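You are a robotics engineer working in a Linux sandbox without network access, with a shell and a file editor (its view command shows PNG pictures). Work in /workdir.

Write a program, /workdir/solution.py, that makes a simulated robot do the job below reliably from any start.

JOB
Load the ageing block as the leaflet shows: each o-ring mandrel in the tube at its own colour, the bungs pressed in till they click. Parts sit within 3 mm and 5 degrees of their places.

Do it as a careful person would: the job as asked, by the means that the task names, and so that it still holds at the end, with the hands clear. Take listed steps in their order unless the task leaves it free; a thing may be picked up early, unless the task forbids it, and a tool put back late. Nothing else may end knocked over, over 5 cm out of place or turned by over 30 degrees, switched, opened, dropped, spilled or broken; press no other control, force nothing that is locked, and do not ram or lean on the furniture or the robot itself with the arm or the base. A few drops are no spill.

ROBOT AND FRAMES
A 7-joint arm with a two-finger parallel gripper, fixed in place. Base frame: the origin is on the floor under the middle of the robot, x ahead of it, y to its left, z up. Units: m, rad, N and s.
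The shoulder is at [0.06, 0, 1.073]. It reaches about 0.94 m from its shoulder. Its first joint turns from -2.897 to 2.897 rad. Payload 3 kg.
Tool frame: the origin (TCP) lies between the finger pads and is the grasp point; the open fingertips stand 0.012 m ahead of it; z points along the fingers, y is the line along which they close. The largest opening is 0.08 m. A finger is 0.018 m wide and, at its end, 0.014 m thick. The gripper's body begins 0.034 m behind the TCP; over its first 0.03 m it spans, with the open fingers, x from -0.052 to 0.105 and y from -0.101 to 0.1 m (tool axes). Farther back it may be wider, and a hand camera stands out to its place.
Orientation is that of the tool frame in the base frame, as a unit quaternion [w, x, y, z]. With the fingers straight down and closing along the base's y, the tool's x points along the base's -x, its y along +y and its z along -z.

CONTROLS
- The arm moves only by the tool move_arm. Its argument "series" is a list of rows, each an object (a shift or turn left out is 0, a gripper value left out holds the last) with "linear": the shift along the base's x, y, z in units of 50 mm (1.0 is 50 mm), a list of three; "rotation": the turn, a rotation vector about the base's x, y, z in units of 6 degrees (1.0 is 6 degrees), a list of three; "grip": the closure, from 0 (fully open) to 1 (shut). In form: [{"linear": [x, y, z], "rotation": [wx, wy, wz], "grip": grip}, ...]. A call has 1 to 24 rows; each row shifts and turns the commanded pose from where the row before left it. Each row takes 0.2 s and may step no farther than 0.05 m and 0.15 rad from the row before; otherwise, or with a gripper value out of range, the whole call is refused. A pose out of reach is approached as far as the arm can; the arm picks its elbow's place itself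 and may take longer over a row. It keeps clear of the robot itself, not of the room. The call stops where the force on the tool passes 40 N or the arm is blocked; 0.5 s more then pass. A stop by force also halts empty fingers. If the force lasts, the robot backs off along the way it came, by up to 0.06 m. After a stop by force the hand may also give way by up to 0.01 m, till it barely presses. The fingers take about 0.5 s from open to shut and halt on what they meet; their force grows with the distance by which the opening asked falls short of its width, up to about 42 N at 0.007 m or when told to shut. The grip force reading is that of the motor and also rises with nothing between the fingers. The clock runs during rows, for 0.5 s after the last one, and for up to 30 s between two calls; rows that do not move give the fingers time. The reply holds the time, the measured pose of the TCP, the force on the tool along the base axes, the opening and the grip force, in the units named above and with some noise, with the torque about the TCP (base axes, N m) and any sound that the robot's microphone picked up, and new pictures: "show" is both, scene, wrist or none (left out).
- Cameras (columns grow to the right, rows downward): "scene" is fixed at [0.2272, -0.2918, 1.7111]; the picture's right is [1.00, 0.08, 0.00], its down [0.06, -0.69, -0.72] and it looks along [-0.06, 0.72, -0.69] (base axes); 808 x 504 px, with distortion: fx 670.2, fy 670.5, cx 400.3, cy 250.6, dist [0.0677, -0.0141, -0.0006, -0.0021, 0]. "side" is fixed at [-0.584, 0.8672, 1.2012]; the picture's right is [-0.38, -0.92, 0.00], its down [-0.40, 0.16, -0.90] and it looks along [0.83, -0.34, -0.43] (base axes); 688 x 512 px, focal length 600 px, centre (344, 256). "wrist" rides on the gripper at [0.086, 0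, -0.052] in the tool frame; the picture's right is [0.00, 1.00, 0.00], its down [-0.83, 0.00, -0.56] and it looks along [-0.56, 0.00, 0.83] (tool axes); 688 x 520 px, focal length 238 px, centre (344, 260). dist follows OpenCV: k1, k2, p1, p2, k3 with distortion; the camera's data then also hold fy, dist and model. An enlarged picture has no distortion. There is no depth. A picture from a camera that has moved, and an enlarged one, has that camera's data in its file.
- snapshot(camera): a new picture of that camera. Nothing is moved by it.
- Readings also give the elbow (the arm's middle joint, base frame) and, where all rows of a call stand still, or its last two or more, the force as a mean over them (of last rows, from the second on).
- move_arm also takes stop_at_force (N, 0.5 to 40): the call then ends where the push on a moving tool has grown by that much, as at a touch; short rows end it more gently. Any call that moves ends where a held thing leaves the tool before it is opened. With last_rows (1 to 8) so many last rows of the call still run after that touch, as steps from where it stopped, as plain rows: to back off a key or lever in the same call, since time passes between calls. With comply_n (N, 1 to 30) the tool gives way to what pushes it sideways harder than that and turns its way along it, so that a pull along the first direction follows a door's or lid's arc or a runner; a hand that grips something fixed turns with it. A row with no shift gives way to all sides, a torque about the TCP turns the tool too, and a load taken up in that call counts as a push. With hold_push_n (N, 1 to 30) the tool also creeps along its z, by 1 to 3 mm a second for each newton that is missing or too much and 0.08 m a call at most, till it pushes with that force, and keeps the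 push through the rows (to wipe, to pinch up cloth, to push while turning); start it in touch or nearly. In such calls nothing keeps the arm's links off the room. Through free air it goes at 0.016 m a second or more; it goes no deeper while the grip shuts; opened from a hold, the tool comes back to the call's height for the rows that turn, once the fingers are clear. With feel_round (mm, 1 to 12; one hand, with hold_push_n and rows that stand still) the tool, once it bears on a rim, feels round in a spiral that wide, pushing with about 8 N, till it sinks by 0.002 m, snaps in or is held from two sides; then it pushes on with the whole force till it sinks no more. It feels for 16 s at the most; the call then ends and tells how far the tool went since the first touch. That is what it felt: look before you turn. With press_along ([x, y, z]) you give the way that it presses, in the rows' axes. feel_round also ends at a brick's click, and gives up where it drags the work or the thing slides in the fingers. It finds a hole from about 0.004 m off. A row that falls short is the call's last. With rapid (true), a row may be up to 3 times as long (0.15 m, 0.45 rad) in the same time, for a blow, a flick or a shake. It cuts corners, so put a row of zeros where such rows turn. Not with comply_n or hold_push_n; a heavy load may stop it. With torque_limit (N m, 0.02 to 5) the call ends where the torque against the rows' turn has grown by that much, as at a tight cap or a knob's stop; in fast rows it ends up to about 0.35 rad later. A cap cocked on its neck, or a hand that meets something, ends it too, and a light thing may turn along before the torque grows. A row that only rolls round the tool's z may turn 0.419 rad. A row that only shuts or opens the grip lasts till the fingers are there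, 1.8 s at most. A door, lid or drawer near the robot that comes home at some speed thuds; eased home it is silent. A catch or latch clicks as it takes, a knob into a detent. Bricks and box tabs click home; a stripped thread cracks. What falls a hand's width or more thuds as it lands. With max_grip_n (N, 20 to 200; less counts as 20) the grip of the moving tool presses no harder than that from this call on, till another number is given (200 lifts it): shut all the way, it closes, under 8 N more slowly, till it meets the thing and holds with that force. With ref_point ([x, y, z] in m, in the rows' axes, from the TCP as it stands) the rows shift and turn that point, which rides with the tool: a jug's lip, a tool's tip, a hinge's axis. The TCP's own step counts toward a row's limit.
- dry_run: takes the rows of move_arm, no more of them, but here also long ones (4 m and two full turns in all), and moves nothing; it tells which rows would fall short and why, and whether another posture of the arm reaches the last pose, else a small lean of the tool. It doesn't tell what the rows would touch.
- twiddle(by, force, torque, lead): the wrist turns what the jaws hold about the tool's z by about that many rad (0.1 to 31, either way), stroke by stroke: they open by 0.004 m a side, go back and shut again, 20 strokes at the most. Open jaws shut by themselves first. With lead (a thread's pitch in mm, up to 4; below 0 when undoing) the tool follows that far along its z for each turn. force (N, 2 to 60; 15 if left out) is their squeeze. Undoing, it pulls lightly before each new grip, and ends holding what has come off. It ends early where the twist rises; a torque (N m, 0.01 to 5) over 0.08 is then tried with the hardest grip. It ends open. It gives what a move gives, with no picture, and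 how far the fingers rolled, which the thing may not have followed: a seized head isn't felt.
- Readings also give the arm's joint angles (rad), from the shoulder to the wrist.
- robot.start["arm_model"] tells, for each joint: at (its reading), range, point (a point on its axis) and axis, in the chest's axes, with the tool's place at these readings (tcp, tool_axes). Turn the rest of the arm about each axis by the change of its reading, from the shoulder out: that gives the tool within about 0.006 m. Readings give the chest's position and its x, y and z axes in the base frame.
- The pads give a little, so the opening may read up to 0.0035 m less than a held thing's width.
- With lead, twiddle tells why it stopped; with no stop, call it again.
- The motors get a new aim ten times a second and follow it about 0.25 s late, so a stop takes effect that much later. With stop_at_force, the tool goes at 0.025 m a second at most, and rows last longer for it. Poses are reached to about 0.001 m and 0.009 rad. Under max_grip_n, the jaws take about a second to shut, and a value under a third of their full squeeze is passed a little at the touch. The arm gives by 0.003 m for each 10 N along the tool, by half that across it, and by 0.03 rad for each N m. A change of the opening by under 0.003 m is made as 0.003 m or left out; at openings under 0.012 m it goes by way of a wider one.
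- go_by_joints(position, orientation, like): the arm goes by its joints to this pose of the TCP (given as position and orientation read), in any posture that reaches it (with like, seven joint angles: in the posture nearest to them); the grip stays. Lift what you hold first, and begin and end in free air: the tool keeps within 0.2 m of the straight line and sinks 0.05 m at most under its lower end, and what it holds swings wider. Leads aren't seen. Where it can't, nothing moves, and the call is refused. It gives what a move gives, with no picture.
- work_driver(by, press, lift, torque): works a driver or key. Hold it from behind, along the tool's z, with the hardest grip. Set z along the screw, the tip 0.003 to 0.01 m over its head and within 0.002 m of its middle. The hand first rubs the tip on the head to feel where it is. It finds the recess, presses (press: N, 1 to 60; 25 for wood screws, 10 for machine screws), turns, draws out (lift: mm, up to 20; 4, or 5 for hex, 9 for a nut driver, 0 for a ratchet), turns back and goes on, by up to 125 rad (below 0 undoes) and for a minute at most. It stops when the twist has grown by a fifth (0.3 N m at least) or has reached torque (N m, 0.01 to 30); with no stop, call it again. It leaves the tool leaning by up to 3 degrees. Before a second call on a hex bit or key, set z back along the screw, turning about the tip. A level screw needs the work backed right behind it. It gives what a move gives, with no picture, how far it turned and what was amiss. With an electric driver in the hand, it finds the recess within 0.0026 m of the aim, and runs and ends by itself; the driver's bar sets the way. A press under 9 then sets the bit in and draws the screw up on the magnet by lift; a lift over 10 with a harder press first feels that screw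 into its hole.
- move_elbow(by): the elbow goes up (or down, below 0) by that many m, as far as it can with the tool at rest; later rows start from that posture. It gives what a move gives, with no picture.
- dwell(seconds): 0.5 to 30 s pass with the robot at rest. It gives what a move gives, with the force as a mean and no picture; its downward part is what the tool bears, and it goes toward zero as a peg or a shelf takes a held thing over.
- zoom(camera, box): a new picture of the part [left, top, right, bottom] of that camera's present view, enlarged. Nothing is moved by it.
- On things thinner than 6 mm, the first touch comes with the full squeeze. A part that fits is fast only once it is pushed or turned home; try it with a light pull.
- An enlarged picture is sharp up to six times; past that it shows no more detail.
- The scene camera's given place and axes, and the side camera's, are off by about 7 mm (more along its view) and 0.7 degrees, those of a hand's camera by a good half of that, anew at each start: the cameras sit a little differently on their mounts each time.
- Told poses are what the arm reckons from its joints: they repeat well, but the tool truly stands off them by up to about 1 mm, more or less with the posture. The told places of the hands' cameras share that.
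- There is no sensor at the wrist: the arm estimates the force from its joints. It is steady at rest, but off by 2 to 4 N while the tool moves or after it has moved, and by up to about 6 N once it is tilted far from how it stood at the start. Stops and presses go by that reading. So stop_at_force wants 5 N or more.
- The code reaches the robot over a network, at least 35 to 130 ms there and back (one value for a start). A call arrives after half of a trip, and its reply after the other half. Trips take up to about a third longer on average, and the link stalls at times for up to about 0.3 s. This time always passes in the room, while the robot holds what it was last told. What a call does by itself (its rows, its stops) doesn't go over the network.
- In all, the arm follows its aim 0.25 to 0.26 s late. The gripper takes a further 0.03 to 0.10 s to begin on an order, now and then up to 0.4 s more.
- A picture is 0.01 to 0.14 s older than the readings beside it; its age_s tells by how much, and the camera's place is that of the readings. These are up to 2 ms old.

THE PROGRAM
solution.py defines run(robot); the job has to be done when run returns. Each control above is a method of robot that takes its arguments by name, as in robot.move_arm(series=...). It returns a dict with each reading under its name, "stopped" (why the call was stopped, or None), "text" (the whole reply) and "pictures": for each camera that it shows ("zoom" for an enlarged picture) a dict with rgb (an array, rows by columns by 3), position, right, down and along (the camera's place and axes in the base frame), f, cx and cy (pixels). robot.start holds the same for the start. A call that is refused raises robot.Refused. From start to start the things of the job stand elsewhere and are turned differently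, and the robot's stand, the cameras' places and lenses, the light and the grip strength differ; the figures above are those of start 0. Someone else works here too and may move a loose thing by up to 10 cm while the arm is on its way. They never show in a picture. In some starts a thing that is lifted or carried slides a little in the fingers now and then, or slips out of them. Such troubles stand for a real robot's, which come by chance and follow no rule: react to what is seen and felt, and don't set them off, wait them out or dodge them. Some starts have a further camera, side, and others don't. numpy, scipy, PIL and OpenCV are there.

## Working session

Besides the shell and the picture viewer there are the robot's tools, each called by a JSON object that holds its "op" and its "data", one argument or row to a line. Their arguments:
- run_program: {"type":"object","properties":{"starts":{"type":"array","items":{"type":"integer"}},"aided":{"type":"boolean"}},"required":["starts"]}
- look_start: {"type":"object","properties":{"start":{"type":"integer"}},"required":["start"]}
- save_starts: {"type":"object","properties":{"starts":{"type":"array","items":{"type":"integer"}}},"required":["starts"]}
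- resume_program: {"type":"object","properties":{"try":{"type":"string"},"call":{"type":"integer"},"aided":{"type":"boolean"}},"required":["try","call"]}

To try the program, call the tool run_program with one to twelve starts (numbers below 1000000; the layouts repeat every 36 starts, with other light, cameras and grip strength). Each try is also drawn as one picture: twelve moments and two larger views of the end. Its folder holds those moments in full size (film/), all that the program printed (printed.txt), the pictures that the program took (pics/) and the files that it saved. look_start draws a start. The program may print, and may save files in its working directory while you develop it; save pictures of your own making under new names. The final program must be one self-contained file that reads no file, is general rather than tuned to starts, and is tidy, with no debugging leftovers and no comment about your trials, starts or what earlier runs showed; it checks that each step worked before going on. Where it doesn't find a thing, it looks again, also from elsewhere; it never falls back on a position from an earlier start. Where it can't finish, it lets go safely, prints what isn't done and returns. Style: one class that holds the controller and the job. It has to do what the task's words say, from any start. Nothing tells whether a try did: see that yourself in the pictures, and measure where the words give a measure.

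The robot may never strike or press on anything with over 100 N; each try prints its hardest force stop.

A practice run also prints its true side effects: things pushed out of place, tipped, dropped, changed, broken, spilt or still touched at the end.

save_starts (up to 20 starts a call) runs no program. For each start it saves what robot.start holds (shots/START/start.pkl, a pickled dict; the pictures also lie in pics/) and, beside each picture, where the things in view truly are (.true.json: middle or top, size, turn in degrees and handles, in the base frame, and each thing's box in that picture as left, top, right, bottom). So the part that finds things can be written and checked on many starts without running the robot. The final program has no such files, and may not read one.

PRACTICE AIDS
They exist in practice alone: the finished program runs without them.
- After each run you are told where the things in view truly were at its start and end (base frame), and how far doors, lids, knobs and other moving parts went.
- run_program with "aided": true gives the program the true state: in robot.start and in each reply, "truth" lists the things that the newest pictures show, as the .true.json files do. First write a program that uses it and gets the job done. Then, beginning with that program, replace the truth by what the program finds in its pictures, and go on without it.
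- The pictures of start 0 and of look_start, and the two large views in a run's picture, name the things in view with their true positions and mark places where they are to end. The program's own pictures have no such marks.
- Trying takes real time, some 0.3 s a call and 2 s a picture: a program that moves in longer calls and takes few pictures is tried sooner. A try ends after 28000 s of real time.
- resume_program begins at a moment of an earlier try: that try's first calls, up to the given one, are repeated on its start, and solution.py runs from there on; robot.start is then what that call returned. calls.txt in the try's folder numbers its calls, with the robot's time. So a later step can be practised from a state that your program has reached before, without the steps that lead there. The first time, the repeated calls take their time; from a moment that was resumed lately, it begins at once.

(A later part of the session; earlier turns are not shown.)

```bash
cd /workdir && cat src/50_spot.py src/55_plan.py
```

```text
def block_box(pose):
    return make_box(pose, BLOCK_SIZE * [-0.5, -0.5, -1], BLOCK_SIZE * [0.5, 0.5, 0])


def leaflet_box(x, y, yaw, bench):
    """The leaflet's face, by the middle of its lower edge and the way it looks."""
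    pose = make_pose([x, y, bench], UP * yaw) @ make_pose([0, 0, 0], [0, -LEAFLET_LEAN, 0])
    return make_box(pose, [-3 * MM, -LEAFLET_WIDTH / 2, 0], [0, LEAFLET_WIDTH / 2, LEAFLET_LENGTH])


def holder_box(name, pose):
    half = HOLDER_WIDTHS[name] / 2
    return make_box(pose, [-half, -half, 0], [half, half, HOLDER_HEIGHT])


def box_distance(box, points):
    local = apply(np.linalg.inv(box.pose), points)
    return np.linalg.norm(local - np.clip(local, box.low, box.high), axis=-1)


def open_pixels(view, boxes):
    """A mask of the picture: one where neither the hand nor one of the boxes shows."""
    height, width = view.log.shape[:2]
    pixels = lattice(np.arange(0, height, 4), np.arange(0, width, 4))[:, ::-1] + 1.5
    ends = view.eye + np.c_[(pixels - view.centre) / view.focal, np.ones(len(pixels))] @ view.axes
    covered = hidden_by_hand(view, ends)
    for box in boxes:
        covered |= hidden_by(view, box, ends)
    mask = (~covered).reshape(-1, (width + 3) // 4).astype(np.float32)
    return cv2.resize(mask, None, fx=4, fy=4)[:height, :width]


def bench_colour(views, block):
    """The colour of the bench: the palest and bluest of what lies round the block."""
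    points = apply(block, lattice(span(0.2, 0.01), span(0.12, 0.01), [-BLOCK_SIZE[2]]))
    colours = []
    for view in views:
        pixels = project(view, points)
        colours.append(sample(view.log, pixels)[sample(open_pixels(view, [block_box(block)]), pixels) > 0.99])
    colours = np.concatenate(colours)
    paleness = colours @ SHADE_AXES.T @ [1, -3, -3]
    return np.median(colours[paleness > np.percentile(paleness, 60)], axis=0)


def shade_map(view, bench, name):
    """How much each pixel is of the named shade, from 0 to 1."""
    middle, spread = (np.array(values, np.float32) for values in SHADES[name])
    off = ((cv2.GaussianBlur(view.log, (0, 0), 0.8) - bench) @ SHADE_AXES.T - middle) / spread
    return 1 / (1 + np.einsum("...c,...c", off, off) ** 2 / 2)


def spot_leaflet(views, bench, block):
    """The leaflet's face, found by the step from card to anything else along its outline."""
    height = block[2, 3] - BLOCK_SIZE[2]
    masks = [open_pixels(view, [block_box(block)]) for view in views]
    layers = [np.dstack([shade_map(view, bench, "card") * mask, mask]) for view, mask in zip(views, masks)]
    across, upward = np.linspace(-0.47, 0.47, 10) * LEAFLET_WIDTH, np.linspace(0.05, 0.95, 6) * LEAFLET_LENGTH
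    sides = [(lattice([0], across, [0]), -UP), (lattice([0], across, [LEAFLET_LENGTH]), UP)]
    sides += [(lattice([0], [side * LEAFLET_WIDTH / 2], upward), [0, side, 0]) for side in (-1, 1)]
    best = np.array([*block[:2, 3] + heading(bearing(block[:3, 3]))[:2] * 0.1, bearing(block[:3, 3]) + np.pi])
    for reach, step, swing in ((0.3, 20 * MM, 75 * DEG), (24 * MM, 6 * MM, 9 * DEG), (6 * MM, 2 * MM, 2 * DEG)):
        border = [np.vstack([points + side * 0.8 * step * np.array(out) for points, out in sides]) for side in (-1, 1)]
        places = lattice(span(reach, step), span(reach, step), [0])
        scores = {}
        for yaw in best[2] + span(swing, step / 0.2):
            points = apply(leaflet_box(*best[:2], yaw, height).pose, np.array(border)) + places[:, None, None]
            steps = 0
            for view, layer in zip(views, layers):
                inside, outside = sample(layer, project(view, points)).transpose(1, 0, 2, 3)
                steps = steps + (inside[..., 0] * outside[..., 1] - outside[..., 0] * inside[..., 1]).mean(1) / len(views)
            scores[(*best[:2] + places[steps.argmax(), :2], yaw)] = steps.max()
        best = np.array(max(scores, key=scores.get))
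    return leaflet_box(*best, height)


def make_chart(views, bench, middle, reach, height, boxes):
    """Views of the bench, to be laid over one another on a grid; what the boxes hide doesn't count."""
    steps = span(reach, CELL)
    return Record(views=views, bench=bench, cells=lattice(steps, steps, [0]).reshape(len(steps), -1, 3)
                  + [*middle[:2], height], masks=[open_pixels(view, boxes) for view in views])


def agreement(chart, name, heights):
    """For each cell, how well all views show a shade at these heights over it."""
    total, weight = 0.0, 1e-6
    for view, mask in zip(chart.views, chart.masks):
        layer = np.dstack([np.log(shade_map(view, chart.bench, name) + 0.3) * mask, mask])
        for height in heights:
            values = sample(layer, project(view, chart.cells + UP * height))
            total, weight = total + values[..., 0], weight + values[..., 1]
    return (np.exp(total / weight) - 0.3) * ramp(weight / len(heights), 0.2, 0.8)


def stands_out(level, distance, radius, rim):
    """A map's mean where `distance` is under the radius, less its mean in a rim round that."""
    inside, around = distance <= radius, (distance > radius + CELL) & (distance <= radius + CELL + rim)
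    return cv2.filter2D(level.astype(np.float32), -1, inside / inside.sum() - around / around.sum())


def confirm(views, edges_in, pose, pivot, sweep):
    """The twist of a pose that the edges in all views bear out best: (pose, edge support)."""
    poses = shifted(pose, pivot, sweep)
    total, weight = 0.0, 1e-6
    for view in views:
        edges = edges_in(view)
        if len(edges.points) >= 10:
            share = edges.weight.sum() / np.linalg.norm(pivot - view.eye) ** 2
            sparse = some_edges(edges, slice(None, None, len(edges.points) // 120 + 1))
            total, weight = total + share * edge_support(view, sparse, poses, 1 * MM), weight + share
    support = np.broadcast_to(total / weight, len(poses))
    return poses[support.argmax()], support.max()


def confirm_part(views, part, reach, floor=0.0):
    """Moves a part to where the views show it best, and notes their support as its score."""
    turns = span(12 * DEG * is_lying(part.pose), 4 * DEG)
    sweep = lattice(span(reach, 1.5 * MM), span(reach, 1.5 * MM), [0], [0], [0], turns)
    part.pose, part.score = confirm(views, lambda view: visible_edges(view, part, part.pose, floor), part.pose,
                                    middle_of(part), sweep)
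    return part


def spot_standing(chart, kind, colour):
    """The upright parts of a kind that the views suggest by their shade, each with its edge support."""
    model = KINDS[kind]
    level = agreement(chart, colour or model.shade, model.body)
    score = stands_out(level, np.hypot(*np.meshgrid(span(0.04, CELL), span(0.04, CELL))), model.core, 9 * MM)
    parts = [make_part(kind, make_pose(chart.cells[i, j]), colour) for i, j in peaks(score, 0.07, 5)[:14]]
    return [confirm_part(chart.views, part, 21 * MM if kind == "tube" else 9 * MM) for part in parts]


def spot_fallen(chart, kind, colour, is_free):
    """The fallen parts of a kind that the views suggest at points that are free, each with its edge support."""
    model = KINDS[kind]
    level = agreement(chart, colour or model.shade, [model.radius])
    x, y = np.meshgrid(span(0.07, CELL), span(0.07, CELL), indexing="ij")
    yaws, half = np.arange(0, 180, 10) * DEG, max(model.length / 2 - model.core, 0)
    scores = np.array([stands_out(level, np.hypot(np.maximum(np.abs(x * np.cos(yaw) + y * np.sin(yaw)) - half, 0),
                                                  y * np.cos(yaw) - x * np.sin(yaw)), model.core, 9 * MM) for yaw in yaws])
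    parts = []
    for i, j in [cell for cell in peaks(scores.max(0), 0.05, 6)[:40] if is_free(chart.cells[tuple(cell)])][:5]:
        turns = yaws[scores[:, i, j].argmax()] + np.arange(0, 360, 180 if half else 24) * DEG
        for tilt in model.falls:
            for yaw in turns[: 1 if tilt == 180 else None]:
                part = make_part(kind, rest_pose(kind, chart.cells[i, j], tilt * DEG, yaw), colour)
                parts.append(confirm_part(chart.views, part, 12 * MM if half else 6 * MM))
    return parts


def holder_edges(name):
    """The border of a holder's top, and the holes of the rack."""
    holes = lattice(*[[-RACK_PITCH / 2, RACK_PITCH / 2]] * 2, [HOLDER_HEIGHT]) if name == "rack" else []
    return join_edges([rectangle_edges(UP * HOLDER_HEIGHT, [HOLDER_WIDTHS[name]] * 2, 14, np.zeros(3), 1.0)]
                      + [hole_edges(middle, 16 * MM, 12, 1.0) for middle in holes])


def spot_holder(chart, name, taken):
    """A square holder that is clear of the boxes in `taken`, or None."""
    level = agreement(chart, "slate", [HOLDER_HEIGHT])
    x, y = np.meshgrid(span(0.1, CELL), span(0.1, CELL), indexing="ij")
    yaws = np.arange(0, 90, 5) * DEG
    distances = [np.maximum(np.abs(x * np.cos(yaw) + y * np.sin(yaw)), np.abs(y * np.cos(yaw) - x * np.sin(yaw)))
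                 for yaw in yaws]
    scores = np.array([stands_out(level, distance, HOLDER_WIDTHS[name] / 2, 12 * MM) for distance in distances])
    edges = holder_edges(name)
    sweep = lattice(span(12 * MM, 2 * MM), span(12 * MM, 2 * MM), [0], [0], [0], span(12 * DEG, 3 * DEG))
    best = (None, 0.45)
    for i, j in peaks(scores.max(0), 0.1, 8)[:8]:
        start = make_pose(chart.cells[i, j], UP * yaws[scores[:, i, j].argmax()])
        pose, support = confirm(chart.views, lambda view: unhidden(view, edges, start), start, start[:3, 3], sweep)
        if support > best[1] and all(box_distance(box, pose[:3, 3]) > 25 * MM for box in taken):
            best = (holder_box(name, pose), support)
    return best[0]


def box_points(box, step, margin=0.0):
    """Points all over a box that is grown by a margin."""
    low, high = box.low - margin, box.high + margin
    points = lattice(*[np.linspace(a, b, int(np.ceil((b - a) / step)) + 1) for a, b in zip(low, high)])
    return apply(box.pose, points[(np.isclose(points, low) | np.isclose(points, high)).any(1)])


@functools.cache
def hull_points(kind):
    """Points all round a part, in its own frame."""
    length = KINDS[kind].length
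    rings = [[[0.0, 0.0, length]]]
    for height in np.linspace(0, length, int(length / (6 * MM)) + 2):
        row = round(height * 1e4) + 10
        radius = section(kind)[max(row - 25, 0): row + 25].any(0).nonzero()[0].max() * 1e-4 + 0.3 * MM
        rings.append(heading(np.arange(12) * 30 * DEG) * radius + UP * height)
    return np.concatenate(rings)


def height_over(box, floor):
    """How far boxes stay over a level."""
    middles = apply(box.pose, (box.low + box.high) / 2)
    return (middles[:, 2] - (box.high - box.low) / 2 @ np.abs(box.pose[2, :3])).min() - floor


def clearance(box, points):
    """How far boxes stay from the points, up to 30 mm; negative with one inside."""
    local = apply(np.linalg.inv(box.pose), points)
    local = local[((local > box.low.min(0) - 0.03) & (local < box.high.max(0) + 0.03)).all(1)][:, None]
    return np.maximum(box.low - local, local - box.high).max(-1).min(initial=0.03)


def stretch(tool):
    """How far the wrist is from the shoulder."""
    offset = apply(tool, [0, 0, -WRIST_BEHIND]) - SHOULDER
    return np.hypot(offset @ tool[:3, 2], np.linalg.norm(np.cross(offset, tool[:3, 2])) - WRIST_ASIDE)


def wrist_turn(tool):
    """How far the camera is turned from the robot's side, within the range of the last joint."""
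    return wrap(yaw_of(tool) - bearing(tool[:3, 3]) - np.mean(WRIST_RANGE)) + np.mean(WRIST_RANGE)


def facing(position, turn=0.0, lean=0.0):
    """The tool's pose at a position, with the camera turned that far from the robot's side."""
    return make_pose(position, tool_axes(bearing(position) + np.pi + turn, lean))


def pose_cost(tool, opening, obstacles, floor):
    """How awkward a pose is for the arm; infinite where it can't be reached or the hand doesn't fit."""
    turn = wrist_turn(tool)
    if not (WRIST_RANGE[0] < turn < WRIST_RANGE[1] and stretch(tool) < WRIST_REACH and tool[2, 2] < -0.45):
        return np.inf
    hand = hand_box(tool, opening)
    room = clearance(hand, obstacles)
    if min(room, height_over(hand, floor)) < 1 * MM:
        return np.inf
    return (6 * ramp(room, 12 * MM, 0) ** 2 + (turn / (150 * DEG)) ** 2 + 8 * (1 + tool[2, 2])
            + 1.5 * ramp(stretch(tool), WRIST_REACH - 0.04, WRIST_REACH))


def cheapest(options):
    """Those of the options, each beginning with its cost, that can be had at all, cheapest first."""
    return sorted((option for option in options if option[0] < np.inf), key=lambda option: option[0])


def off_floor(tool, floor):
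    """The tool's pose, raised as far as needed for the fingertips to clear a level."""
    return raised(tool, max(0.0, 1.5 * MM - height_over(tip_box(tool, 0.0), floor)))


def grasps(part, lean, floor):
    """The tool's poses that have a part between the pads, with the tool leaning so far."""
    model, axis = KINDS[part.kind], part.pose[:3, 2]
    hold = 15 * MM if tilt_of(part.pose) > 135 * DEG else model.hold
    tools = []
    for yaw in yaw_of(part.pose) + np.arange(0, 360, 180 if is_lying(part.pose) else 10) * DEG:
        axes = tool_axes(yaw, lean)
        tips = np.abs(axis @ axes) @ [FINGER_WIDTH / 2, 0, FINGERTIP]
        tools.append(off_floor(make_pose(axis_point(part, hold - FINGERTIP + tips), axes), floor))
    return tools


def line(start, goal, step):
    """Poses along the straight way between two poses that are turned alike, or nearly."""
    shift, turn = goal[:3, 3] - start[:3, 3], Rotation.from_matrix(goal[:3, :3] @ start[:3, :3].T).as_rotvec()
    count = int(max(np.linalg.norm(shift) / step, np.linalg.norm(turn) / ROW_TURN)) + 1
    return list(shifted(start, start[:3, 3], np.arange(1, count + 1)[:, None] / count * np.r_[shift, turn]))


def arc(start, goal, step):
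    """Poses along a way that swings round the robot and keeps the last joint within its range."""
    ends = np.array([[*polar(pose[:3, 3])[::-1], pose[2, 3], wrist_turn(pose)] for pose in (start, goal)])
    leans = [Rotation.from_matrix(facing(pose[:3, 3], wrist_turn(pose))[:3, :3].T @ pose[:3, :3]).as_rotvec()
             for pose in (start, goal)]
    change = ends[1] - ends[0]
    length = np.linalg.norm(change[:3] * [1, ends[:, 0].max(), 1])
    turn = np.hypot(change[1] + change[3], np.linalg.norm(leans[1] - leans[0]))
    poses = []
    for share in np.linspace(0, 1, int(max(length / step, turn / ROW_TURN)) + 2)[1:]:
        radius, angle, height, turn = ends[0] + share * change
        position = SHOULDER * [1, 1, 0] + heading(angle) * radius + UP * height
        poses.append(facing(position, turn) @ make_pose([0, 0, 0], leans[0] + share * (leans[1] - leans[0])))
    return poses


def rows_along(start, poses):
    """The rows of move_arm that lead through the poses."""
    return [{"linear": ((pose[:3, 3] - last[:3, 3]) / (50 * MM)).tolist(),
             "rotation": (Rotation.from_matrix(pose[:3, :3] @ last[:3, :3].T).as_rotvec() / (6 * DEG)).tolist()}
            for last, pose in zip([start] + poses, poses)]
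```

```bash
cd /workdir && sed -n 1,380p src/60_ctrl.py
```

```text
class BlockLoader:
    """Drives the arm and does the job. A step that goes wrong raises RuntimeError and is tried anew."""

    def __init__(self, robot):
        self.robot = robot
        self.snapped = False
        self.note(robot.start)
        self.camera_axes = make_view(robot.start["pictures"]["wrist"]).axes @ self.tool[:3, :3]
        self.mount = np.zeros(6)
        self.bench, self.bench_colour = USUAL_BENCH_HEIGHT, None
        self.block = self.leaflet = None
        self.holders, self.parts, self.bench_spots = {}, [], None
        self.held = self.grip = self.lost_at = None
        self.clicked = set()

    # Moving

    def note(self, reply):
        """Takes over the readings of a reply."""
        w, x, y, z = reply["orientation"]
        self.tool = make_pose(reply["position"], Rotation.from_quat([x, y, z, w]).as_matrix())
        self.opening, self.force = reply["grip_width"], np.array(reply["force"])
        self.snapped |= any(sound in str(reply.get("heard")) for sound in ("snap", "click"))
        return reply

    def follow(self, poses, opening=None, from_row=0, **options):
        """Takes the tool through the poses; returns why it was stopped, if it was."""
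        rows = rows_along(self.tool, poses)
        if opening is not None:
            rows[from_row]["grip"] = 1 - opening / FULL_OPENING
        for first in range(0, len(rows), 24):
            stopped = self.note(self.robot.move_arm(series=rows[first: first + 24], **options))["stopped"]
            if self.held and ("left the tool" in str(stopped) or self.opening < 0.5 * KINDS[self.held.kind].width):
                kind, self.held, self.lost_at = self.held.kind, None, self.tool[:3, 3]
                raise RuntimeError(f"the {kind} slipped out of the fingers")
            if stopped:
                return stopped
        return None

    def glide(self, poses, opening=None, from_row=0):
        """Moves through free air and comes to rest."""
        stopped = self.follow(poses + poses[-1:] * 2, opening, from_row)
        if stopped:
            raise RuntimeError(stopped)

    def settle(self, goal):
        """Goes straight to a nearby pose, and corrects what the arm falls short by."""
        for _ in range(3):
            self.glide(line(self.tool, goal, 10 * MM))
            if np.linalg.norm((self.tool - goal)[:2, 3]) < 0.6 * MM:
                break

    def rise(self, height):
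        self.glide(line(self.tool, raised(self.tool, height), 12 * MM))

    def lower(self, depth, step):
        """Goes straight down till the tool touches something; returns whether it did."""
        return bool(self.follow(line(self.tool, raised(self.tool, -depth), step), stop_at_force=8))

    def push(self, force):
        """Pushes down till something clicks or the force is reached, easing off any sideways load; then unloads."""
        start, at_rest, sent = self.tool, self.force, np.zeros(3)
        while not self.snapped and self.force[2] < force and sent[2] > -40 * MM:
            shift = ((start - self.tool)[:3, 3] + (self.force - at_rest) * 0.3 * MM) * [1, 1, 0] - UP * 2.5 * MM
            sent += shift
            if self.follow(line(self.tool, make_pose(shift) @ self.tool, 1.5 * MM)):
                return
        self.glide(line(self.tool, make_pose((self.tool - start)[:3, 3] - sent) @ self.tool, 5 * MM))

    def set_fingers(self, opening):
        self.follow([self.tool], opening)

    def obstacles(self, without=()):
        """Points on everything that is known to stand on the bench."""
        groups = [np.zeros((0, 3))]
        if self.leaflet:
            groups += [box_points(self.leaflet, 15 * MM, 5 * MM), box_points(block_box(self.block), 9 * MM)]
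        groups += [box_points(holder, 9 * MM, 1 * MM) for holder in self.holders.values()]
        groups += [apply(part.pose, hull_points(part.kind)) for part in self.parts
                   if not any(part is other for other in without)]
        return np.concatenate(groups)

    def travel(self, goal, opening=None):
        """Goes up, across at the least height at which the way is clear, and down to the goal."""
        obstacles = self.obstacles()

        def is_clear(tool):
            boxes = [hand_box(tool, max(self.opening, opening or 0))]
            boxes += [part_box(self.held.kind, tool @ self.grip)] if self.held else []
            return all(min(clearance(box, obstacles), height_over(box, self.bench)) > 12 * MM for box in boxes)

        for height in max(self.tool[2, 3], goal[2, 3]) + np.arange(0, 0.4, 0.015):
            start, end = (raised(pose, height - pose[2, 3]) for pose in (self.tool, goal))
            if all(map(is_clear, arc(start, end, 10 * MM))):
                break
        rise = line(self.tool, start, 25 * MM) + [start]
        self.glide(rise + arc(start, end, ROW_SHIFT) + [end] + line(end, goal, 25 * MM), opening, len(rise))

    def can_reach(self, poses):
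        """Whether the arm can go to these poses, one after the other."""
        way = []
        for start, goal in zip([self.tool] + poses, poses):
            way += arc(start, goal, 0.15)[::-1][::6][::-1]
        return "every row is in reach" in self.robot.dry_run(series=rows_along(self.tool, way)[:24])["text"]

    # Looking

    def view_of(self, picture):
        view = hand_view(picture, self.tool, self.opening, self.mount)
        if self.held and self.held.kind != "tube":
            view.screens = [part_box(self.held.kind, self.tool @ self.grip)]
        return view

    def look(self):
        return self.view_of(self.robot.snapshot(camera="wrist")["pictures"]["wrist"])

    def zoom(self, middle, radius):
        """An enlarged picture of what lies within a radius of a point."""
        picture = self.robot.start["pictures"]["wrist"]
        local = self.camera_axes @ (apply(np.linalg.inv(self.tool), middle) - CAMERA_MOUNT - self.mount[:3])
        size = np.array(picture["rgb"].shape[1::-1])
        half = min(picture["f"] * radius / local[2], size[1] / 2)
        pixel = np.clip([picture["cx"], picture["cy"]] + picture["f"] * local[:2] / local[2], half, size - half)
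        reply = self.robot.zoom(camera="wrist", box=[int(round(edge)) for edge in (*pixel - half, *pixel + half)])
        return self.view_of(reply["pictures"]["zoom"])

    def look_from(self, angle, radius, height=OVERHEAD, turn=0.0):
        """A view from above, at a bearing and distance from the shoulder."""
        goal = facing(SHOULDER * [1, 1, 0] + heading(angle) * np.clip(radius, 0.34, 0.74) + UP * (self.bench + height), turn)
        if pose_cost(goal, FULL_OPENING, self.obstacles(), self.bench) == np.inf:
            goal = raised(goal, OVERHEAD - height)
        self.travel(goal, None if self.held else FULL_OPENING)
        return self.look()

    def find_block(self):
        """Looks for the block where the fixed cameras suggest it, then all round the robot."""
        top = self.bench + BLOCK_SIZE[2]
        hints = [spot_block(make_view(picture), top) for picture in self.robot.start["pictures"].values()]
        places = [polar(pose[:3, 3]) for likeness, pose in sorted(hints, key=lambda hint: -hint[0]) if likeness > 0.5]
        places += [(angle * DEG, 0.55) for angle in (0, 45, 90, -45, -90)]
        for place in places:
            likeness, pose = spot_block(self.look_from(*place), top)
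            if likeness > 0.6:
                self.block = pose
                return
        raise RuntimeError("the block is nowhere to be seen")

    def tour(self, swing):
        """Views of the bench from a near and a far arc."""
        angle, radius = polar(self.block[:3, 3])
        near, far = np.clip(radius - 0.2, 0.36, 0.44), radius + 0.03
        side = 1 if bearing(self.tool[:3, 3]) > angle else -1
        return [self.look_from(angle + side * share * swing, distance)
                for distance, share in ((near, 1), (near, 0), (near, -1), (far, -0.8), (far, 0), (far, 0.8))]

    def calibrate_camera(self):
        """Measures the block from several sides, and with that how the camera sits on the hand."""
        middle, outward = self.block[:3, 3], heading(bearing(self.block[:3, 3]))
        views, poses = [], []
        for turn, lean, back, height in ((0, 0, 30, 170), (70, 0, 50, 150), (0, 25, 80, 150), (-70, 0, 50, 150),
                                         (0, -15, 30, 140)):
            goal = facing(middle - outward * back * MM + UP * height * MM, turn * DEG, lean * DEG)
            if pose_cost(goal, FULL_OPENING, self.obstacles(), self.bench) < np.inf:
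                self.travel(goal)
                view = self.zoom(middle, 0.105)
                pose, support = fit_block(view, self.block, 16 * MM, loose=True)
                if support > 0.6:
                    views.append(view)
                    poses.append(pose)
        if len(views) < 3:
            raise RuntimeError("the block can't be measured")
        mount, block = calibrate(views, poses)
        if min(edge_support(view, unhidden(view, block_edges(), block), block[None], 0.25 * MM)[0] for view in views) < 0.6:
            raise RuntimeError("the views of the block don't agree")
        self.mount, self.block, self.bench = mount, block, block[2, 3] - BLOCK_SIZE[2]

    def loaded(self, kind=None, station=None):
        return [part for part in self.parts if part.station is not None
                and kind in (None, part.kind) and station in (None, part.station)]

    def block_bounds(self):
        """A box round the block with all that is in it."""
        box = block_box(self.block)
        box.high[2] = max([top_of(part)[2] - self.block[2, 3] for part in self.loaded()], default=0.0)
        return box

    def fit_loaded_block(self, view, pose, reach):
        """The block's pose near a given one, from what the parts in it leave to be seen."""
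        move = pose @ np.linalg.inv(self.block)
        screens = [part_box(part.kind, move @ part.pose) for part in self.loaded() if part.kind != "tube"]
        view = Record(**{**vars(view), "screens": view.screens + screens})
        return fit_block(view, pose, reach, [station for station in range(4) if not self.loaded("tube", station)])

    def measure_block(self, view):
        """Follows the block, with what is in it, if it has been moved; returns whether the view shows it."""
        pose, support = self.fit_loaded_block(view, self.block, 4 * MM)
        if support < 0.55:
            likeness, spotted = spot_block(view, self.block[2, 3])
            if likeness > 0.4:
                pose, support = self.fit_loaded_block(view, spotted, 10 * MM)
        if support < 0.55:
            return False
        move = pose @ np.linalg.inv(self.block)
        holes = apply(self.block, lattice(STATION_X, [HOLE_Y], [0.0]))
        if np.abs(apply(move, holes) - holes).max() > 3 * MM:
            self.block = pose
            for part in self.loaded():
                part.pose = move @ part.pose
        return True

    def read_bench(self, views):
        """Finds the leaflet, the holders and the loose parts in the views."""
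        if not any(map(self.measure_block, sorted(views, key=lambda view: np.linalg.norm(view.eye - self.block[:3, 3])))):
            raise RuntimeError("the block is no longer to be seen")
        self.leaflet = spot_leaflet(views, self.bench_colour, self.block)
        chart = make_chart(views, self.bench_colour, self.block[:3, 3], 0.6, self.bench, [self.block_bounds(), self.leaflet])
        self.holders, self.parts = {}, self.loaded()
        for name in HOLDER_WIDTHS:
            holder = spot_holder(chart, name, self.holders.values())
            if holder:
                self.holders[name] = holder
        sorts = [(kind, colour) for kind in KINDS for colour in (STATIONS if kind == "mandrel" else [None])]
        standing = {sort: self.pipes_in_stand(views) if sort[0] == "pipe" else spot_standing(chart, *sort)
                    for sort in sorts if self.missing(*sort)}
        for candidates in standing.values():
            self.adopt(candidates, 1.0)
        for sort, candidates in standing.items():
            if self.missing(*sort):
                self.adopt(candidates + spot_fallen(chart, *sort, self.is_free), 0.75)

    def missing(self, kind, colour):
        known = self.parts + [self.held] * bool(self.held)
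        return (1 if colour else 4) - sum((part.kind, part.colour) == (kind, colour) for part in known)

    def pipes_in_stand(self, views):
        if "stand" not in self.holders:
            return []
        feet = apply(self.holders["stand"].pose, lattice(*[[-PIPE_PITCH / 2, PIPE_PITCH / 2]] * 2, [5 * MM]))
        return [confirm_part(views, make_part("pipe", make_pose(foot)), 4.5 * MM, self.bench + HOLDER_HEIGHT)
                for foot in feet]

    def is_free(self, point):
        """Whether a point is within reach, and no known part, the block or the leaflet is there."""
        return (stretch(facing(point)) < WRIST_REACH + 0.17
                and min(box_distance(box, point) for box in (self.block_bounds(), self.leaflet)) > 3 * MM
                and all(box_distance(part_box(part.kind, part.pose), point).min() > 3 * MM for part in self.parts))

    def adopt(self, candidates, strictness):
        """Adds the best of the candidates to the known parts, as long as such parts are missing."""
        for part in sorted(candidates, key=lambda part: -part.score):
            if (self.missing(part.kind, part.colour) and part.score > strictness * KINDS[part.kind].sure
                    and self.is_free(middle_of(part))):
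                if part.kind == "tube" and self.holder_of(part):
                    part.pose = raised(part.pose, 4 * MM)
                self.parts.append(part)

    def holder_of(self, part):
        """The holder in which a part stands, if any."""
        holder = self.holders.get({"tube": "rack", "pipe": "stand"}.get(part.kind))
        return holder if holder and not is_lying(part.pose) and box_distance(holder, part.pose[:3, 3]) < 1 * MM else None

    def get_bearings(self):
        """Finds the block, calibrates the camera on it and maps the bench."""
        self.find_block()
        views = self.tour(30 * DEG)
        self.bench_colour = bench_colour(views, self.block)
        self.leaflet = spot_leaflet(views, self.bench_colour, self.block)
        self.calibrate_camera()
        for view in views:
            aim_view(view, self.mount)
        self.read_bench(views)
        feet = np.array([[*part.pose[:2, 3], self.bench] for part in self.parts]).reshape(-1, 3)
        self.bench_spots = (feet[:, None] + feet).reshape(-1, 3) / 2

    def check_bench(self, view):
        """Raises where the view shows bare bench in the place of a known thing."""
        bare = shade_map(view, self.bench_colour, "bench") * open_pixels(view, [self.block_bounds(), self.leaflet])
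        things = [(part.kind, apply(part.pose, KINDS[part.kind].body[:, None] * UP)) for part in self.parts
                  if part.station is None and part.kind != "pipe"]
        things += [(name, apply(box.pose, lattice(*[[-0.01, 0.01]] * 2, [HOLDER_HEIGHT])))
                   for name, box in self.holders.items()]
        for name, points in things:
            if np.linalg.norm(points[0] - view.eye) < 0.4 and sample(bare, project(view, points)).mean() > 0.6:
                raise RuntimeError(f"a {name} isn't where it was")

    def measure(self, part, reach):
        """Measures a part from close by."""
        view = self.zoom(middle_of(part), KINDS[part.kind].length / 2 + 20 * MM)
        if part.station is None:
            floor = self.bench + HOLDER_HEIGHT if self.holder_of(part) else 0.0
            pose, support = fit_resting(view, part, reach, floor, 0.7 * MM)
        else:
            pose, support = fit_seated(view, part, self.block, 0.9 * MM)
        if support < KINDS[part.kind].sure:
            raise RuntimeError(f"the {part.kind} isn't where it was")
        part.pose = pose

    def is_seated(self, kind, station):
        """Looks from where the hand is whether a part is in its place, and if so takes it as loaded.

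        A bung counts as soon as it stands in the tube's mouth.
        """
        model, proud = KINDS[kind], 6 * MM * (kind == "bung" and station not in self.clicked)
        part = make_part(kind, make_pose(self.seat(kind, station) + UP * proud), STATIONS[station] if kind == "mandrel" else None)
        view = self.zoom(top_of(part) - UP * 20 * MM, 45 * MM)
        pose, support = fit_seated(view, part, self.block, 2 * MM + proud)
        offset = (pose - part.pose)[:3, 3]
        if support < 0.9 * model.sure or np.hypot(*offset[:2]) > 3.5 * MM or abs(offset[2]) > 3 * MM + proud:
            return False
        part.pose = make_pose([*apply(pose, UP * model.length)[:2], (pose if proud else part.pose)[2, 3]])
        part.station = station
        self.parts.append(part)
        return True

    def look_into(self, kind, station):
        """Looks from several sides whether a part is in its place."""
        above = self.seat("bung", station) + UP * 0.11
        for turn in np.array([0, 60, -60]) * DEG:
            goal = facing(above, turn, 10 * DEG)
            if pose_cost(goal, RELEASE_GAP, self.obstacles(), self.bench) < np.inf:
                self.travel(goal, 40 * MM)
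                if self.is_seated(kind, station):
                    return

    # Planning

    def seat(self, kind, station):
        """Where a part's foot belongs."""
        return apply(self.block, [STATION_X[station], HOLE_Y, KINDS[kind].seat])

    def release_pose(self, kind, station, grip, yaw):
        """The tool's pose when it lets go: at the seat, or as near as the fingers may come to the tube."""
        tool = make_pose(self.seat(kind, station), UP * yaw) @ np.linalg.inv(grip)
        if kind == "mandrel":
            rim = self.block[2, 3] + KINDS[kind].entry
            tool = raised(tool, 2.5 * MM - height_over(tip_box(tool, KINDS[kind].width), rim))
        return tool

    def placings(self, kind, station, grip):
        """The tool's poses for setting a part in, with their costs, cheapest first. A bung wants room to twist."""
        obstacles = self.obstacles(self.loaded(station=station))
        tools = [self.release_pose(kind, station, grip, yaw) for yaw in np.arange(0, 360, 10) * DEG]
        costs = np.array([pose_cost(tool, KINDS[kind].width + RELEASE_GAP, obstacles, self.bench)
                          + (tool[:3, 1] @ self.block[:3, 1]) ** 4 for tool in tools])
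        if kind == "bung":
            room = sum(np.cumprod([np.roll(costs, side * step) < np.inf for step in range(1, 10)], axis=0).sum(0)
                       for side in (-1, 1))
            costs += np.maximum(10 - room, 0)
        return cheapest(zip(costs, tools))

    def parkings(self, kind, grip, obstacles):
        """The tool's poses for putting a part down on open bench, best of all upright, and its poses after that."""
        model, options, spots = KINDS[kind], [], self.bench_spots
        low = obstacles[obstacles[:, 2] < self.bench + 0.1]
        room = np.array([np.linalg.norm((low - spot)[:, :2], axis=1).min() - abs(polar(spot)[1] - 0.48) / 4 for spot in spots])
        for _ in range(3):
            spot = spots[room.argmax()]
            room[np.linalg.norm(spots - spot, axis=1) < 50 * MM] = -1
            for tilt, side, yaw in itertools.product((*model.rights, 90, 105), (-1, 1), np.arange(0, 360, 20) * DEG):
                pose = rest_pose(kind, spot, side * tilt * DEG, yaw)
                tool = pose @ np.linalg.inv(grip)
                fall = max(0.0, 3 * MM - height_over(hand_box(tool, model.width), self.bench))
                if fall > (4 if tilt < 90 else 15) * MM or clearance(part_box(kind, pose), obstacles) < 10 * MM:
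                    continue
                cost = pose_cost(raised(tool, fall), model.width + GRASP_GAP, obstacles, self.bench) + tilt / 10 + fall * 200
                rest = rest_pose(kind, spot, side * model.falls[0] * DEG * (tilt >= 90), yaw)
                if tilt >= 90 and cost < np.inf:
                    cost += 5 + min(pose_cost(regrasp, model.width + GRASP_GAP, obstacles, self.bench) for regrasp
                                    in grasps(make_part(kind, rest), -45 * DEG, self.bench) if regrasp[:3, 2] @ rest[:3, 2] < 0)
                options.append((cost, raised(tool, fall), rest))
        return cheapest(options)

    def choose_grasp(self, kind, station):
        """The part to take next for a station, and the tool's pose in that part's frame.

        A fallen part that can't go straight to the station is taken so that it can be put down better.
        """
        colour = STATIONS[station] if kind == "mandrel" else None
        candidates = [part for part in self.parts if (part.kind, part.colour, part.station) == (kind, colour, None)]
        if not candidates:
```

```bash
cd /workdir && sed -n 381,900p src/60_ctrl.py; cat src/90_run.py; cat dev/wrap.py; cat mk.sh
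```

```text
            raise RuntimeError(f"no {kind} is to be seen")
        for direct in (True, False):
            options = []
            for lean in LEANS:
                if options and min(option[0] for option in options) < 16 * (1 - np.cos(lean)):
                    break
                options += self.grasp_options(candidates, lean, station if direct else None)
            options = cheapest(options)
            for _, part, tool, release in options[:3] + options[3:60:4]:
                if self.can_reach([raised(tool, 0.05), tool, raised(release, 0.08), release]):
                    return part, np.linalg.inv(part.pose) @ tool
        raise RuntimeError(f"no {kind} can be reached")

    def grasp_options(self, candidates, lean, station):
        """Grasps with this lean that lead to the station or, without one, to the bench: cost, part, grasp, release."""
        options, ends = [], {}
        for part in candidates:
            obstacles, itself = self.obstacles([part]), apply(part.pose, hull_points(part.kind))
            for tool in grasps(part, lean, self.bench):
                cost = pose_cost(tool, KINDS[part.kind].width + GRASP_GAP, obstacles, self.bench)
                if cost == np.inf or clearance(hand_box(tool, FULL_OPENING), itself) < 3 * MM:
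                    continue
                grip = between_pads(np.linalg.inv(tool) @ part.pose)
                key = tuple(grip.round(2).flat)
                if key not in ends:
                    ends[key] = (self.parkings(part.kind, grip, obstacles) if station is None
                                 else self.placings(part.kind, station, grip))
                options += [(cost + end[0], part, tool, end[1]) for end in ends[key][:1]]
        return options

    # Handling

    def pick(self, part, hold):
        """Takes a part with the tool at the pose `hold` in the part's frame."""
        model = KINDS[part.kind]

        def grasp():
            return off_floor(part.pose @ hold, self.bench)

        above = 28 * MM - height_over(tip_box(grasp(), model.width), apply(part.pose, hull_points(part.kind))[:, 2].max())
        self.travel(raised(grasp(), above), model.width + GRASP_GAP)
        self.check_bench(self.look())
        self.measure(part, 8 * MM)
        self.glide(line(self.tool, raised(grasp(), above - 20 * MM), 10 * MM))
        if self.lower(self.tool[2, 3] - grasp()[2, 3], 5 * MM):
            raise RuntimeError(f"the fingers met something on the way to the {part.kind}")
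        self.settle(grasp())
        self.measure(part, 3 * MM)
        if np.linalg.norm((self.tool - grasp())[:2, 3]) > 1.2 * MM:
            self.settle(grasp())
        grip = np.linalg.inv(self.tool) @ part.pose
        self.set_fingers(0.0)
        if not 0.65 * model.width < self.opening < 2 * model.radius + 2 * MM:
            self.set_fingers(model.width + GRASP_GAP)
            raise RuntimeError(f"the fingers didn't close on the {part.kind}")
        self.parts = [other for other in self.parts if other is not part]
        self.held, self.grip, part.station = part, between_pads(grip), None

    def put_down(self):
        """Puts the held part down on open bench, upright if it can stand."""
        part, model = self.held, KINDS[self.held.kind]
        for _ in range(3):
            options = self.parkings(part.kind, self.grip, self.obstacles())
            option = next((option for option in options[:20] if self.can_reach([raised(option[1], 0.05), option[1]])), None)
            if option is None:
                raise RuntimeError(f"there is nowhere to put the {part.kind} down")
            _, release, rest = option
            pose = release @ self.grip
            self.travel(raised(release, 30 * MM))
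            self.sight(self.tool[:3, 3])
            if np.abs(release @ self.grip - pose)[:3, 2].max() < 8 * DEG:
                break
        release = pose @ np.linalg.inv(self.grip)
        release = raised(release, max(0.0, 2 * MM - height_over(hand_box(release, model.width), self.bench)))
        self.settle(raised(release, 15 * MM))
        self.lower(15 * MM, 2.5 * MM)
        self.held, part.pose = None, rest
        self.set_fingers(model.width + GRASP_GAP)
        self.parts.append(part)
        self.rise(model.length + 30 * MM)

    def fetch(self, kind, station):
        """Gets a part into the fingers so that it can be set into the station."""
        for _ in range(4):
            self.pick(*self.choose_grasp(kind, station))
            if self.placings(kind, station, self.grip):
                return
            self.put_down()
        raise RuntimeError(f"the {kind} can't be held so that it goes in")

    def sight(self, point):
        """Measures how the part sits in the fingers, in a picture that also shows a point; returns that view."""
        ends = np.vstack([apply(self.tool @ self.grip, [[0, 0, 0], UP * KINDS[self.held.kind].length]), point])
        middle = (ends.min(0) + ends.max(0)) / 2
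        view = self.zoom(middle, np.linalg.norm(ends - middle, axis=1).max() + 20 * MM)
        screens, view.screens = view.screens, []
        self.grip = follow_grip(view, self.held, self.grip)
        view.screens = [part_box(self.held.kind, self.tool @ self.grip) for _ in screens]
        return view

    def find_entry(self, station):
        """The middle of the opening that the held part goes into, or None where that isn't in its place."""
        kind = self.held.kind
        entry = self.seat(kind, station) + UP * (KINDS[kind].entry - KINDS[kind].seat)
        view = self.sight(entry)
        if kind == "tube":
            pose, support = self.fit_loaded_block(view, self.block, 3 * MM)
            found, sure = apply(pose, [STATION_X[station], HOLE_Y, 0]), 0.5
        else:
            under = self.loaded("bung" if kind == "pipe" else "tube", station)[0]
            pose, support = fit_seated(view, under, self.block)
            found, sure = apply(pose, UP * KINDS[under.kind].length), KINDS[under.kind].sure
        return found if support > sure and np.linalg.norm((found - entry)[:2]) < 4.5 * MM else None

    def approach(self, station):
        """Carries the held part over its station; returns the middle of the opening that it goes into."""
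        kind, model = self.held.kind, KINDS[self.held.kind]
        for attempt in range(4):
            placings = self.placings(kind, station, self.grip)
            release = next((tool for _, tool in placings[3 * attempt // 2:] or placings if self.can_reach([tool])), None)
            if release is None:
                raise RuntimeError(f"there is no room for the hand at the {STATIONS[station]} station")
            planned, block = release @ self.grip, self.block
            self.travel(raised(release, self.block[2, 3] + model.entry + 28 * MM - planned[2, 3]))
            self.measure_block(self.look())
            if block is self.block:
                entry = self.find_entry(station)
                if entry is not None and tilt_of(release @ self.grip) < 8 * DEG:
                    return entry
        raise RuntimeError(f"the {STATIONS[station]} station isn't where it was")

    def insert(self, station):
        """Lowers the held part into its station, trying a little aside where it catches on the rim."""
        kind, entry = self.held.kind, self.approach(station)
        for nudge in NUDGES:
            self.glide(line(self.tool, plumb(self.tool, self.grip, entry + UP * 7 * MM), 10 * MM))
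            self.sight(entry)
            yaw = yaw_of(self.tool @ self.grip)
            self.settle(plumb(self.tool, self.grip, entry + UP * 5 * MM + apply(make_pose([0, 0, 0], UP * yaw), [*nudge, 0])))
            release = self.release_pose(kind, station, self.grip, yaw)[2, 3]
            self.snapped = False
            self.lower(self.tool[2, 3] - release + {"mandrel": 0.0, "bung": -TWIST_HEIGHT}.get(kind, 3 * MM), 2.5 * MM)
            if kind == "bung" and self.tool[2, 3] - release > TWIST_HEIGHT + 2 * MM:
                self.push(28)
            if self.snapped or self.tool[2, 3] - release < (TWIST_HEIGHT + 3 * MM if kind == "bung" else 3 * MM):
                return
            self.rise(max(entry[2] + 7 * MM - (self.tool @ self.grip)[2, 3], 5 * MM))
        raise RuntimeError(f"the {kind} won't go in")

    def press(self, station):
        """Twists the held bung to and fro in the tube, ever farther, and pushes it till it clicks."""
        home, obstacles = self.seat("bung", station), self.obstacles(self.loaded(station=station))
        start = raised(self.tool, home[2] - (self.tool @ self.grip)[2, 3])

        def twisted(angle):
            return shifted(start, (start @ self.grip)[:3, 3], turn_about(UP, angle)[None])[0]

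        def room(side):
            fits = [pose_cost(twisted(side * angle), self.opening + RELEASE_GAP, obstacles, self.bench) < np.inf
                    for angle in np.arange(5, 150, 5) * DEG]
            return np.cumprod(fits).sum() * 5 * DEG

        rooms = {side: room(side) for side in (-1, 1)}
        side, angle = max(rooms, key=rooms.get), 0.0
        for reach, force in ((80, 30), (80, 34), (150, 36), (150, 36)):
            if self.snapped:
                break
            goal = side * min(reach * DEG, rooms[side])
            while abs(goal) > 10 * DEG and not self.can_reach([twisted(goal)]):
                goal *= 0.7
            turns = np.linspace(angle, goal, int(abs(goal - angle) / ROW_TURN) + 2)
            self.glide([raised(twisted(turn), TWIST_HEIGHT) for turn in turns])
            side, angle = -side, goal
            self.push(force)
        if self.snapped:
            self.clicked.add(station)

    def regrip(self, station):
        """Takes hold of a bung that stands in its tube."""
        part, obstacles = self.loaded("bung", station)[0], self.obstacles(self.loaded(station=station))
        options = cheapest((pose_cost(tool, KINDS["bung"].width + GRASP_GAP, obstacles, self.bench), tool)
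                           for lean in LEANS[:5] for tool in grasps(part, lean, self.bench))
        tool = next((tool for _, tool in options[:20] if self.can_reach([tool])), None)
        if tool is None:
            raise RuntimeError("the bung can't be reached")
        self.pick(part, np.linalg.inv(part.pose) @ tool)
        self.snapped = False

    def let_go(self, station):
        """Opens the fingers, draws them off and checks that the part sits in its place."""
        kind, self.held = self.held.kind, None
        self.set_fingers(KINDS[kind].width + RELEASE_GAP)
        top = self.block[2, 3] + max(KINDS[kind].entry, KINDS[kind].seat + KINDS[kind].length)
        self.rise(top + 45 * MM - self.tool[2, 3])
        if not self.is_seated(kind, station):
            raise RuntimeError(f"the {kind} isn't seen in its place")

    # The job

    def is_done(self, kind, station):
        return bool(self.loaded(kind, station)) and (kind != "bung" or station in self.clicked)

    def recover(self, kind, station, attempt):
        """After a setback: frees the hand, looks into the station and maps the bench anew."""
        if self.held:
            self.put_down()
        self.parts = [part for part in self.parts if (part.kind, part.station) != (kind, station)]
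        self.look_into(kind, station)
        if self.loaded(kind, station):
            return
        views = self.tour((24 + 12 * (attempt % 3)) * DEG)
        if self.lost_at is not None:
            angle, radius = polar(self.lost_at)
            views += [self.look_from(angle + aside / radius, radius + ahead, 0.21)
                      for aside, ahead in ((0.08, 0.03), (0.0, -0.08), (-0.08, 0.03))]
        self.read_bench(views)

    def load(self, kind, station):
        """Sets one part into a station, trying anew after a setback."""
        for attempt in range(7):
            try:
                if attempt:
                    self.recover(kind, station, attempt)
                if self.is_done(kind, station):
                    return
                if self.loaded(kind, station):
                    self.regrip(station)
                else:
                    self.fetch(kind, station)
                    self.insert(station)
                if kind == "bung":
                    self.press(station)
                self.let_go(station)
                if self.is_done(kind, station):
                    return
                raise RuntimeError("the bung didn't click")
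            except (RuntimeError, self.robot.Refused) as trouble:
                print(f"{STATIONS[station]} station: {trouble}")

    def do_job(self):
        self.get_bearings()
        for depth, kind in enumerate(KINDS):
            for station in range(4):
                if len(self.loaded(station=station)) == depth:
                    self.load(kind, station)
        self.look_from(bearing(self.block[:3, 3]), 0.45)


def run(robot):
    BlockLoader(robot).do_job()


import pickle, time, traceback
np.set_printoptions(precision=1, suppress=True, linewidth=200)
LOG = []
LINES = []
def say(*a):
    LINES.append(" ".join(str(x) for x in a))

class Proxy:
    def __init__(s, robot):
        s._r = robot; s.start = robot.start; s.Refused = robot.Refused; s.n = 0; s.texts = []; s.truth = robot.start.get("truth"); s.t = 0; s.fmax = 0
    def __getattr__(s, name):
        f = getattr(s._r, name)
        def g(**k):
            r = f(**k); s.n += 1
            if r.get("truth"): s.truth = r["truth"]
            s.t = r.get("t", s.t); s.fmax = max(s.fmax, r.get("force", [0, 0, 0])[2])
            s.texts.append(f"#{s.n} {name} { {a: (len(b) if a == 'series' else b) for a, b in k.items()} } " + " | ".join(f"{a}={r[a]}" for a in r if a not in ("text", "pictures", "truth", "chest position", "chest axes", "elbow", "moment", "orientation") and r[a] is not None and not a.startswith("joints allow")))
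            if name == "dry_run": s.texts.append(r["text"])
            if r.get("heard"): say("   heard", r["heard"], "call", s.n)
            if r.get("stopped") and "as much as was asked" not in r["stopped"]: say("   STOP", s.n, r["stopped"][:150])
            return r
        return g

def _wrapfit(name):
    f = globals()[name]
    def g(view, *a, **k):
        import copy
        a0 = copy.deepcopy(a)
        pose, sup = f(view, *a, **k)
        LOG.append((name, view.call, view.tool, view.opening, view.mount, None, a0, k, pose, sup))
        if name == "fit_held":
            G = np.linalg.inv(view.tool) @ pose; L = [0, 0, KINDS[a[0].kind].length]
            say(f"   held#{view.call} {sup:.2f} dfoot", (G - a[1])[:3, 3] * 1e3, "dtop", (apply(G, L) - apply(a[1], L)) * 1e3)
        elif name == "fit_resting":
            L = [0, 0, KINDS[a[0].kind].length]
            say(f"   {a[0].kind}#{view.call} {sup:.2f} dfoot", (pose - a0[0].pose)[:3, 3] * 1e3, "dtop", (apply(pose, L) - apply(a0[0].pose, L)) * 1e3)
        else:
            say(f"   block#{view.call} {sup:.2f} d", (pose - a0[0])[:3, 3] * 1e3)
        return pose, sup
    globals()[name] = g
for _n in ("fit_held", "fit_resting", "fit_block"): _wrapfit(_n)

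class Probe(BlockLoader):
    def tag(s, v):
        v.call = s.robot.n; v.mount = s.mount; LOG.append(("view", v.call, v.tool, v.opening)); return v
    def look(s): return s.tag(super().look())
    def zoom(s, *a): return s.tag(super().zoom(*a))
    def read_bench(s, views):
        LOG.append(("read_bench", [v.call for v in views], pickle.loads(pickle.dumps({k: v for k, v in vars(s).items() if k != "robot"})), s.robot.truth))
        super().read_bench(views)
        say("bench", list(s.holders), " ".join(f"{(p.colour or p.kind)[:3]}{'' if p.pose[2,2]>.9 else '~'}:{p.score:.2f}" for p in s.parts if p.station is None), "call", s.robot.n)
        for p in s.parts:
            if tilt_of(p.pose) > .2: say("   fallen", p.kind, middle_of(p) * 1e3, "tilt", round(tilt_of(p.pose) / DEG), "yaw", round(yaw_of(p.pose) / DEG))
    def choose_grasp(s, kind, station):
        t = time.time(); part, hold = super().choose_grasp(kind, station); tool = part.pose @ hold
        say(f"{kind} {station} tilt {round(tilt_of(part.pose) / DEG)} call {s.robot.n} t {s.robot.t}: at", (part.pose[:3, 3] * 1e3).round(), "turn", round(wrist_turn(tool) / DEG), "lean", round(np.arcsin(-tool[2, 0]) / DEG), "plan s", round(time.time() - t, 1))
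        return part, hold
    def load(s, kind, station):
        LOG.append(("state", s.robot.n, pickle.loads(pickle.dumps({k: v for k, v in vars(s).items() if k != "robot"}))))
        super().load(kind, station)
    def insert(s, station):
        r = super().insert(station)
        kind = s.held.kind
        say("   in: turn", round(wrist_turn(s.tool) / DEG), "foot-seat", ((s.tool @ s.grip)[:3, 3] - s.seat(kind, station)) * 1e3, "w", s.opening)
        return r
    def put_down(s):
        say("put down call", s.robot.n); super().put_down(); p = s.parts[-1]; say("   rest", p.pose[:3, 3] * 1e3, "tilt", round(tilt_of(p.pose) / DEG))
    def is_seated(s, kind, station):
        r = super().is_seated(kind, station)
        if not r: say("   not seated", kind, station)
        return r
    def push(s, step):
        super().push(step)
        say("   pushed: foot z", round(((s.tool @ s.grip)[2, 3] - s.seat("bung", 0)[2]) * 1e3, 1), "turn", round(wrist_turn(s.tool) / DEG), "snapped", s.snapped, "Fmax", s.robot.fmax); s.robot.fmax = 0

def print(*a):
    say("!!", *a); NOTES.append(f"[{PROXY.n}] " + " ".join(str(x) for x in a))
NOTES = []
STATE = None
EXPERIMENT = lambda job: job.do_job()

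def run(robot):
    global PROXY
    import builtins
    PROXY = Proxy(robot); t = time.time()
    if STATE:
        import base64, zlib
        PROXY.start = {**robot.move_arm(series=[{}]), "pictures": robot.snapshot(camera="wrist")["pictures"]}
    job = Probe(PROXY)
    if STATE:
        vars(job).update({k: v for k, v in pickle.loads(zlib.decompress(base64.b64decode(STATE))).items() if k not in ("tool", "opening", "force")})
        job.get_bearings = lambda: None
    try:
        EXPERIMENT(job)
    except Exception:
        NOTES.append(traceback.format_exc()[-900:])
    open("detail.txt", "w").write("\n".join(LINES + NOTES)); open("texts.txt", "w").write("\n".join(PROXY.texts))
    pickle.dump(LOG, open("log.pkl", "wb"))
    builtins.print("\n".join(NOTES[-12:])); builtins.print("loaded", len(job.loaded()), "clicked", len(job.clicked), "calls", PROXY.n, "real", round(time.time() - t))
#!/bin/bash
cd /workdir
if [ "$1" = final ]; then cat src/*.py > solution.py; else cat $(ls src/*.py | grep -v 90_run) dev/wrap.py > solution.py; fi
python3 -m pyflakes solution.py 2>/dev/null; python3 -c "import ast;ast.parse(open('solution.py').read())"; wc -l solution.py
```

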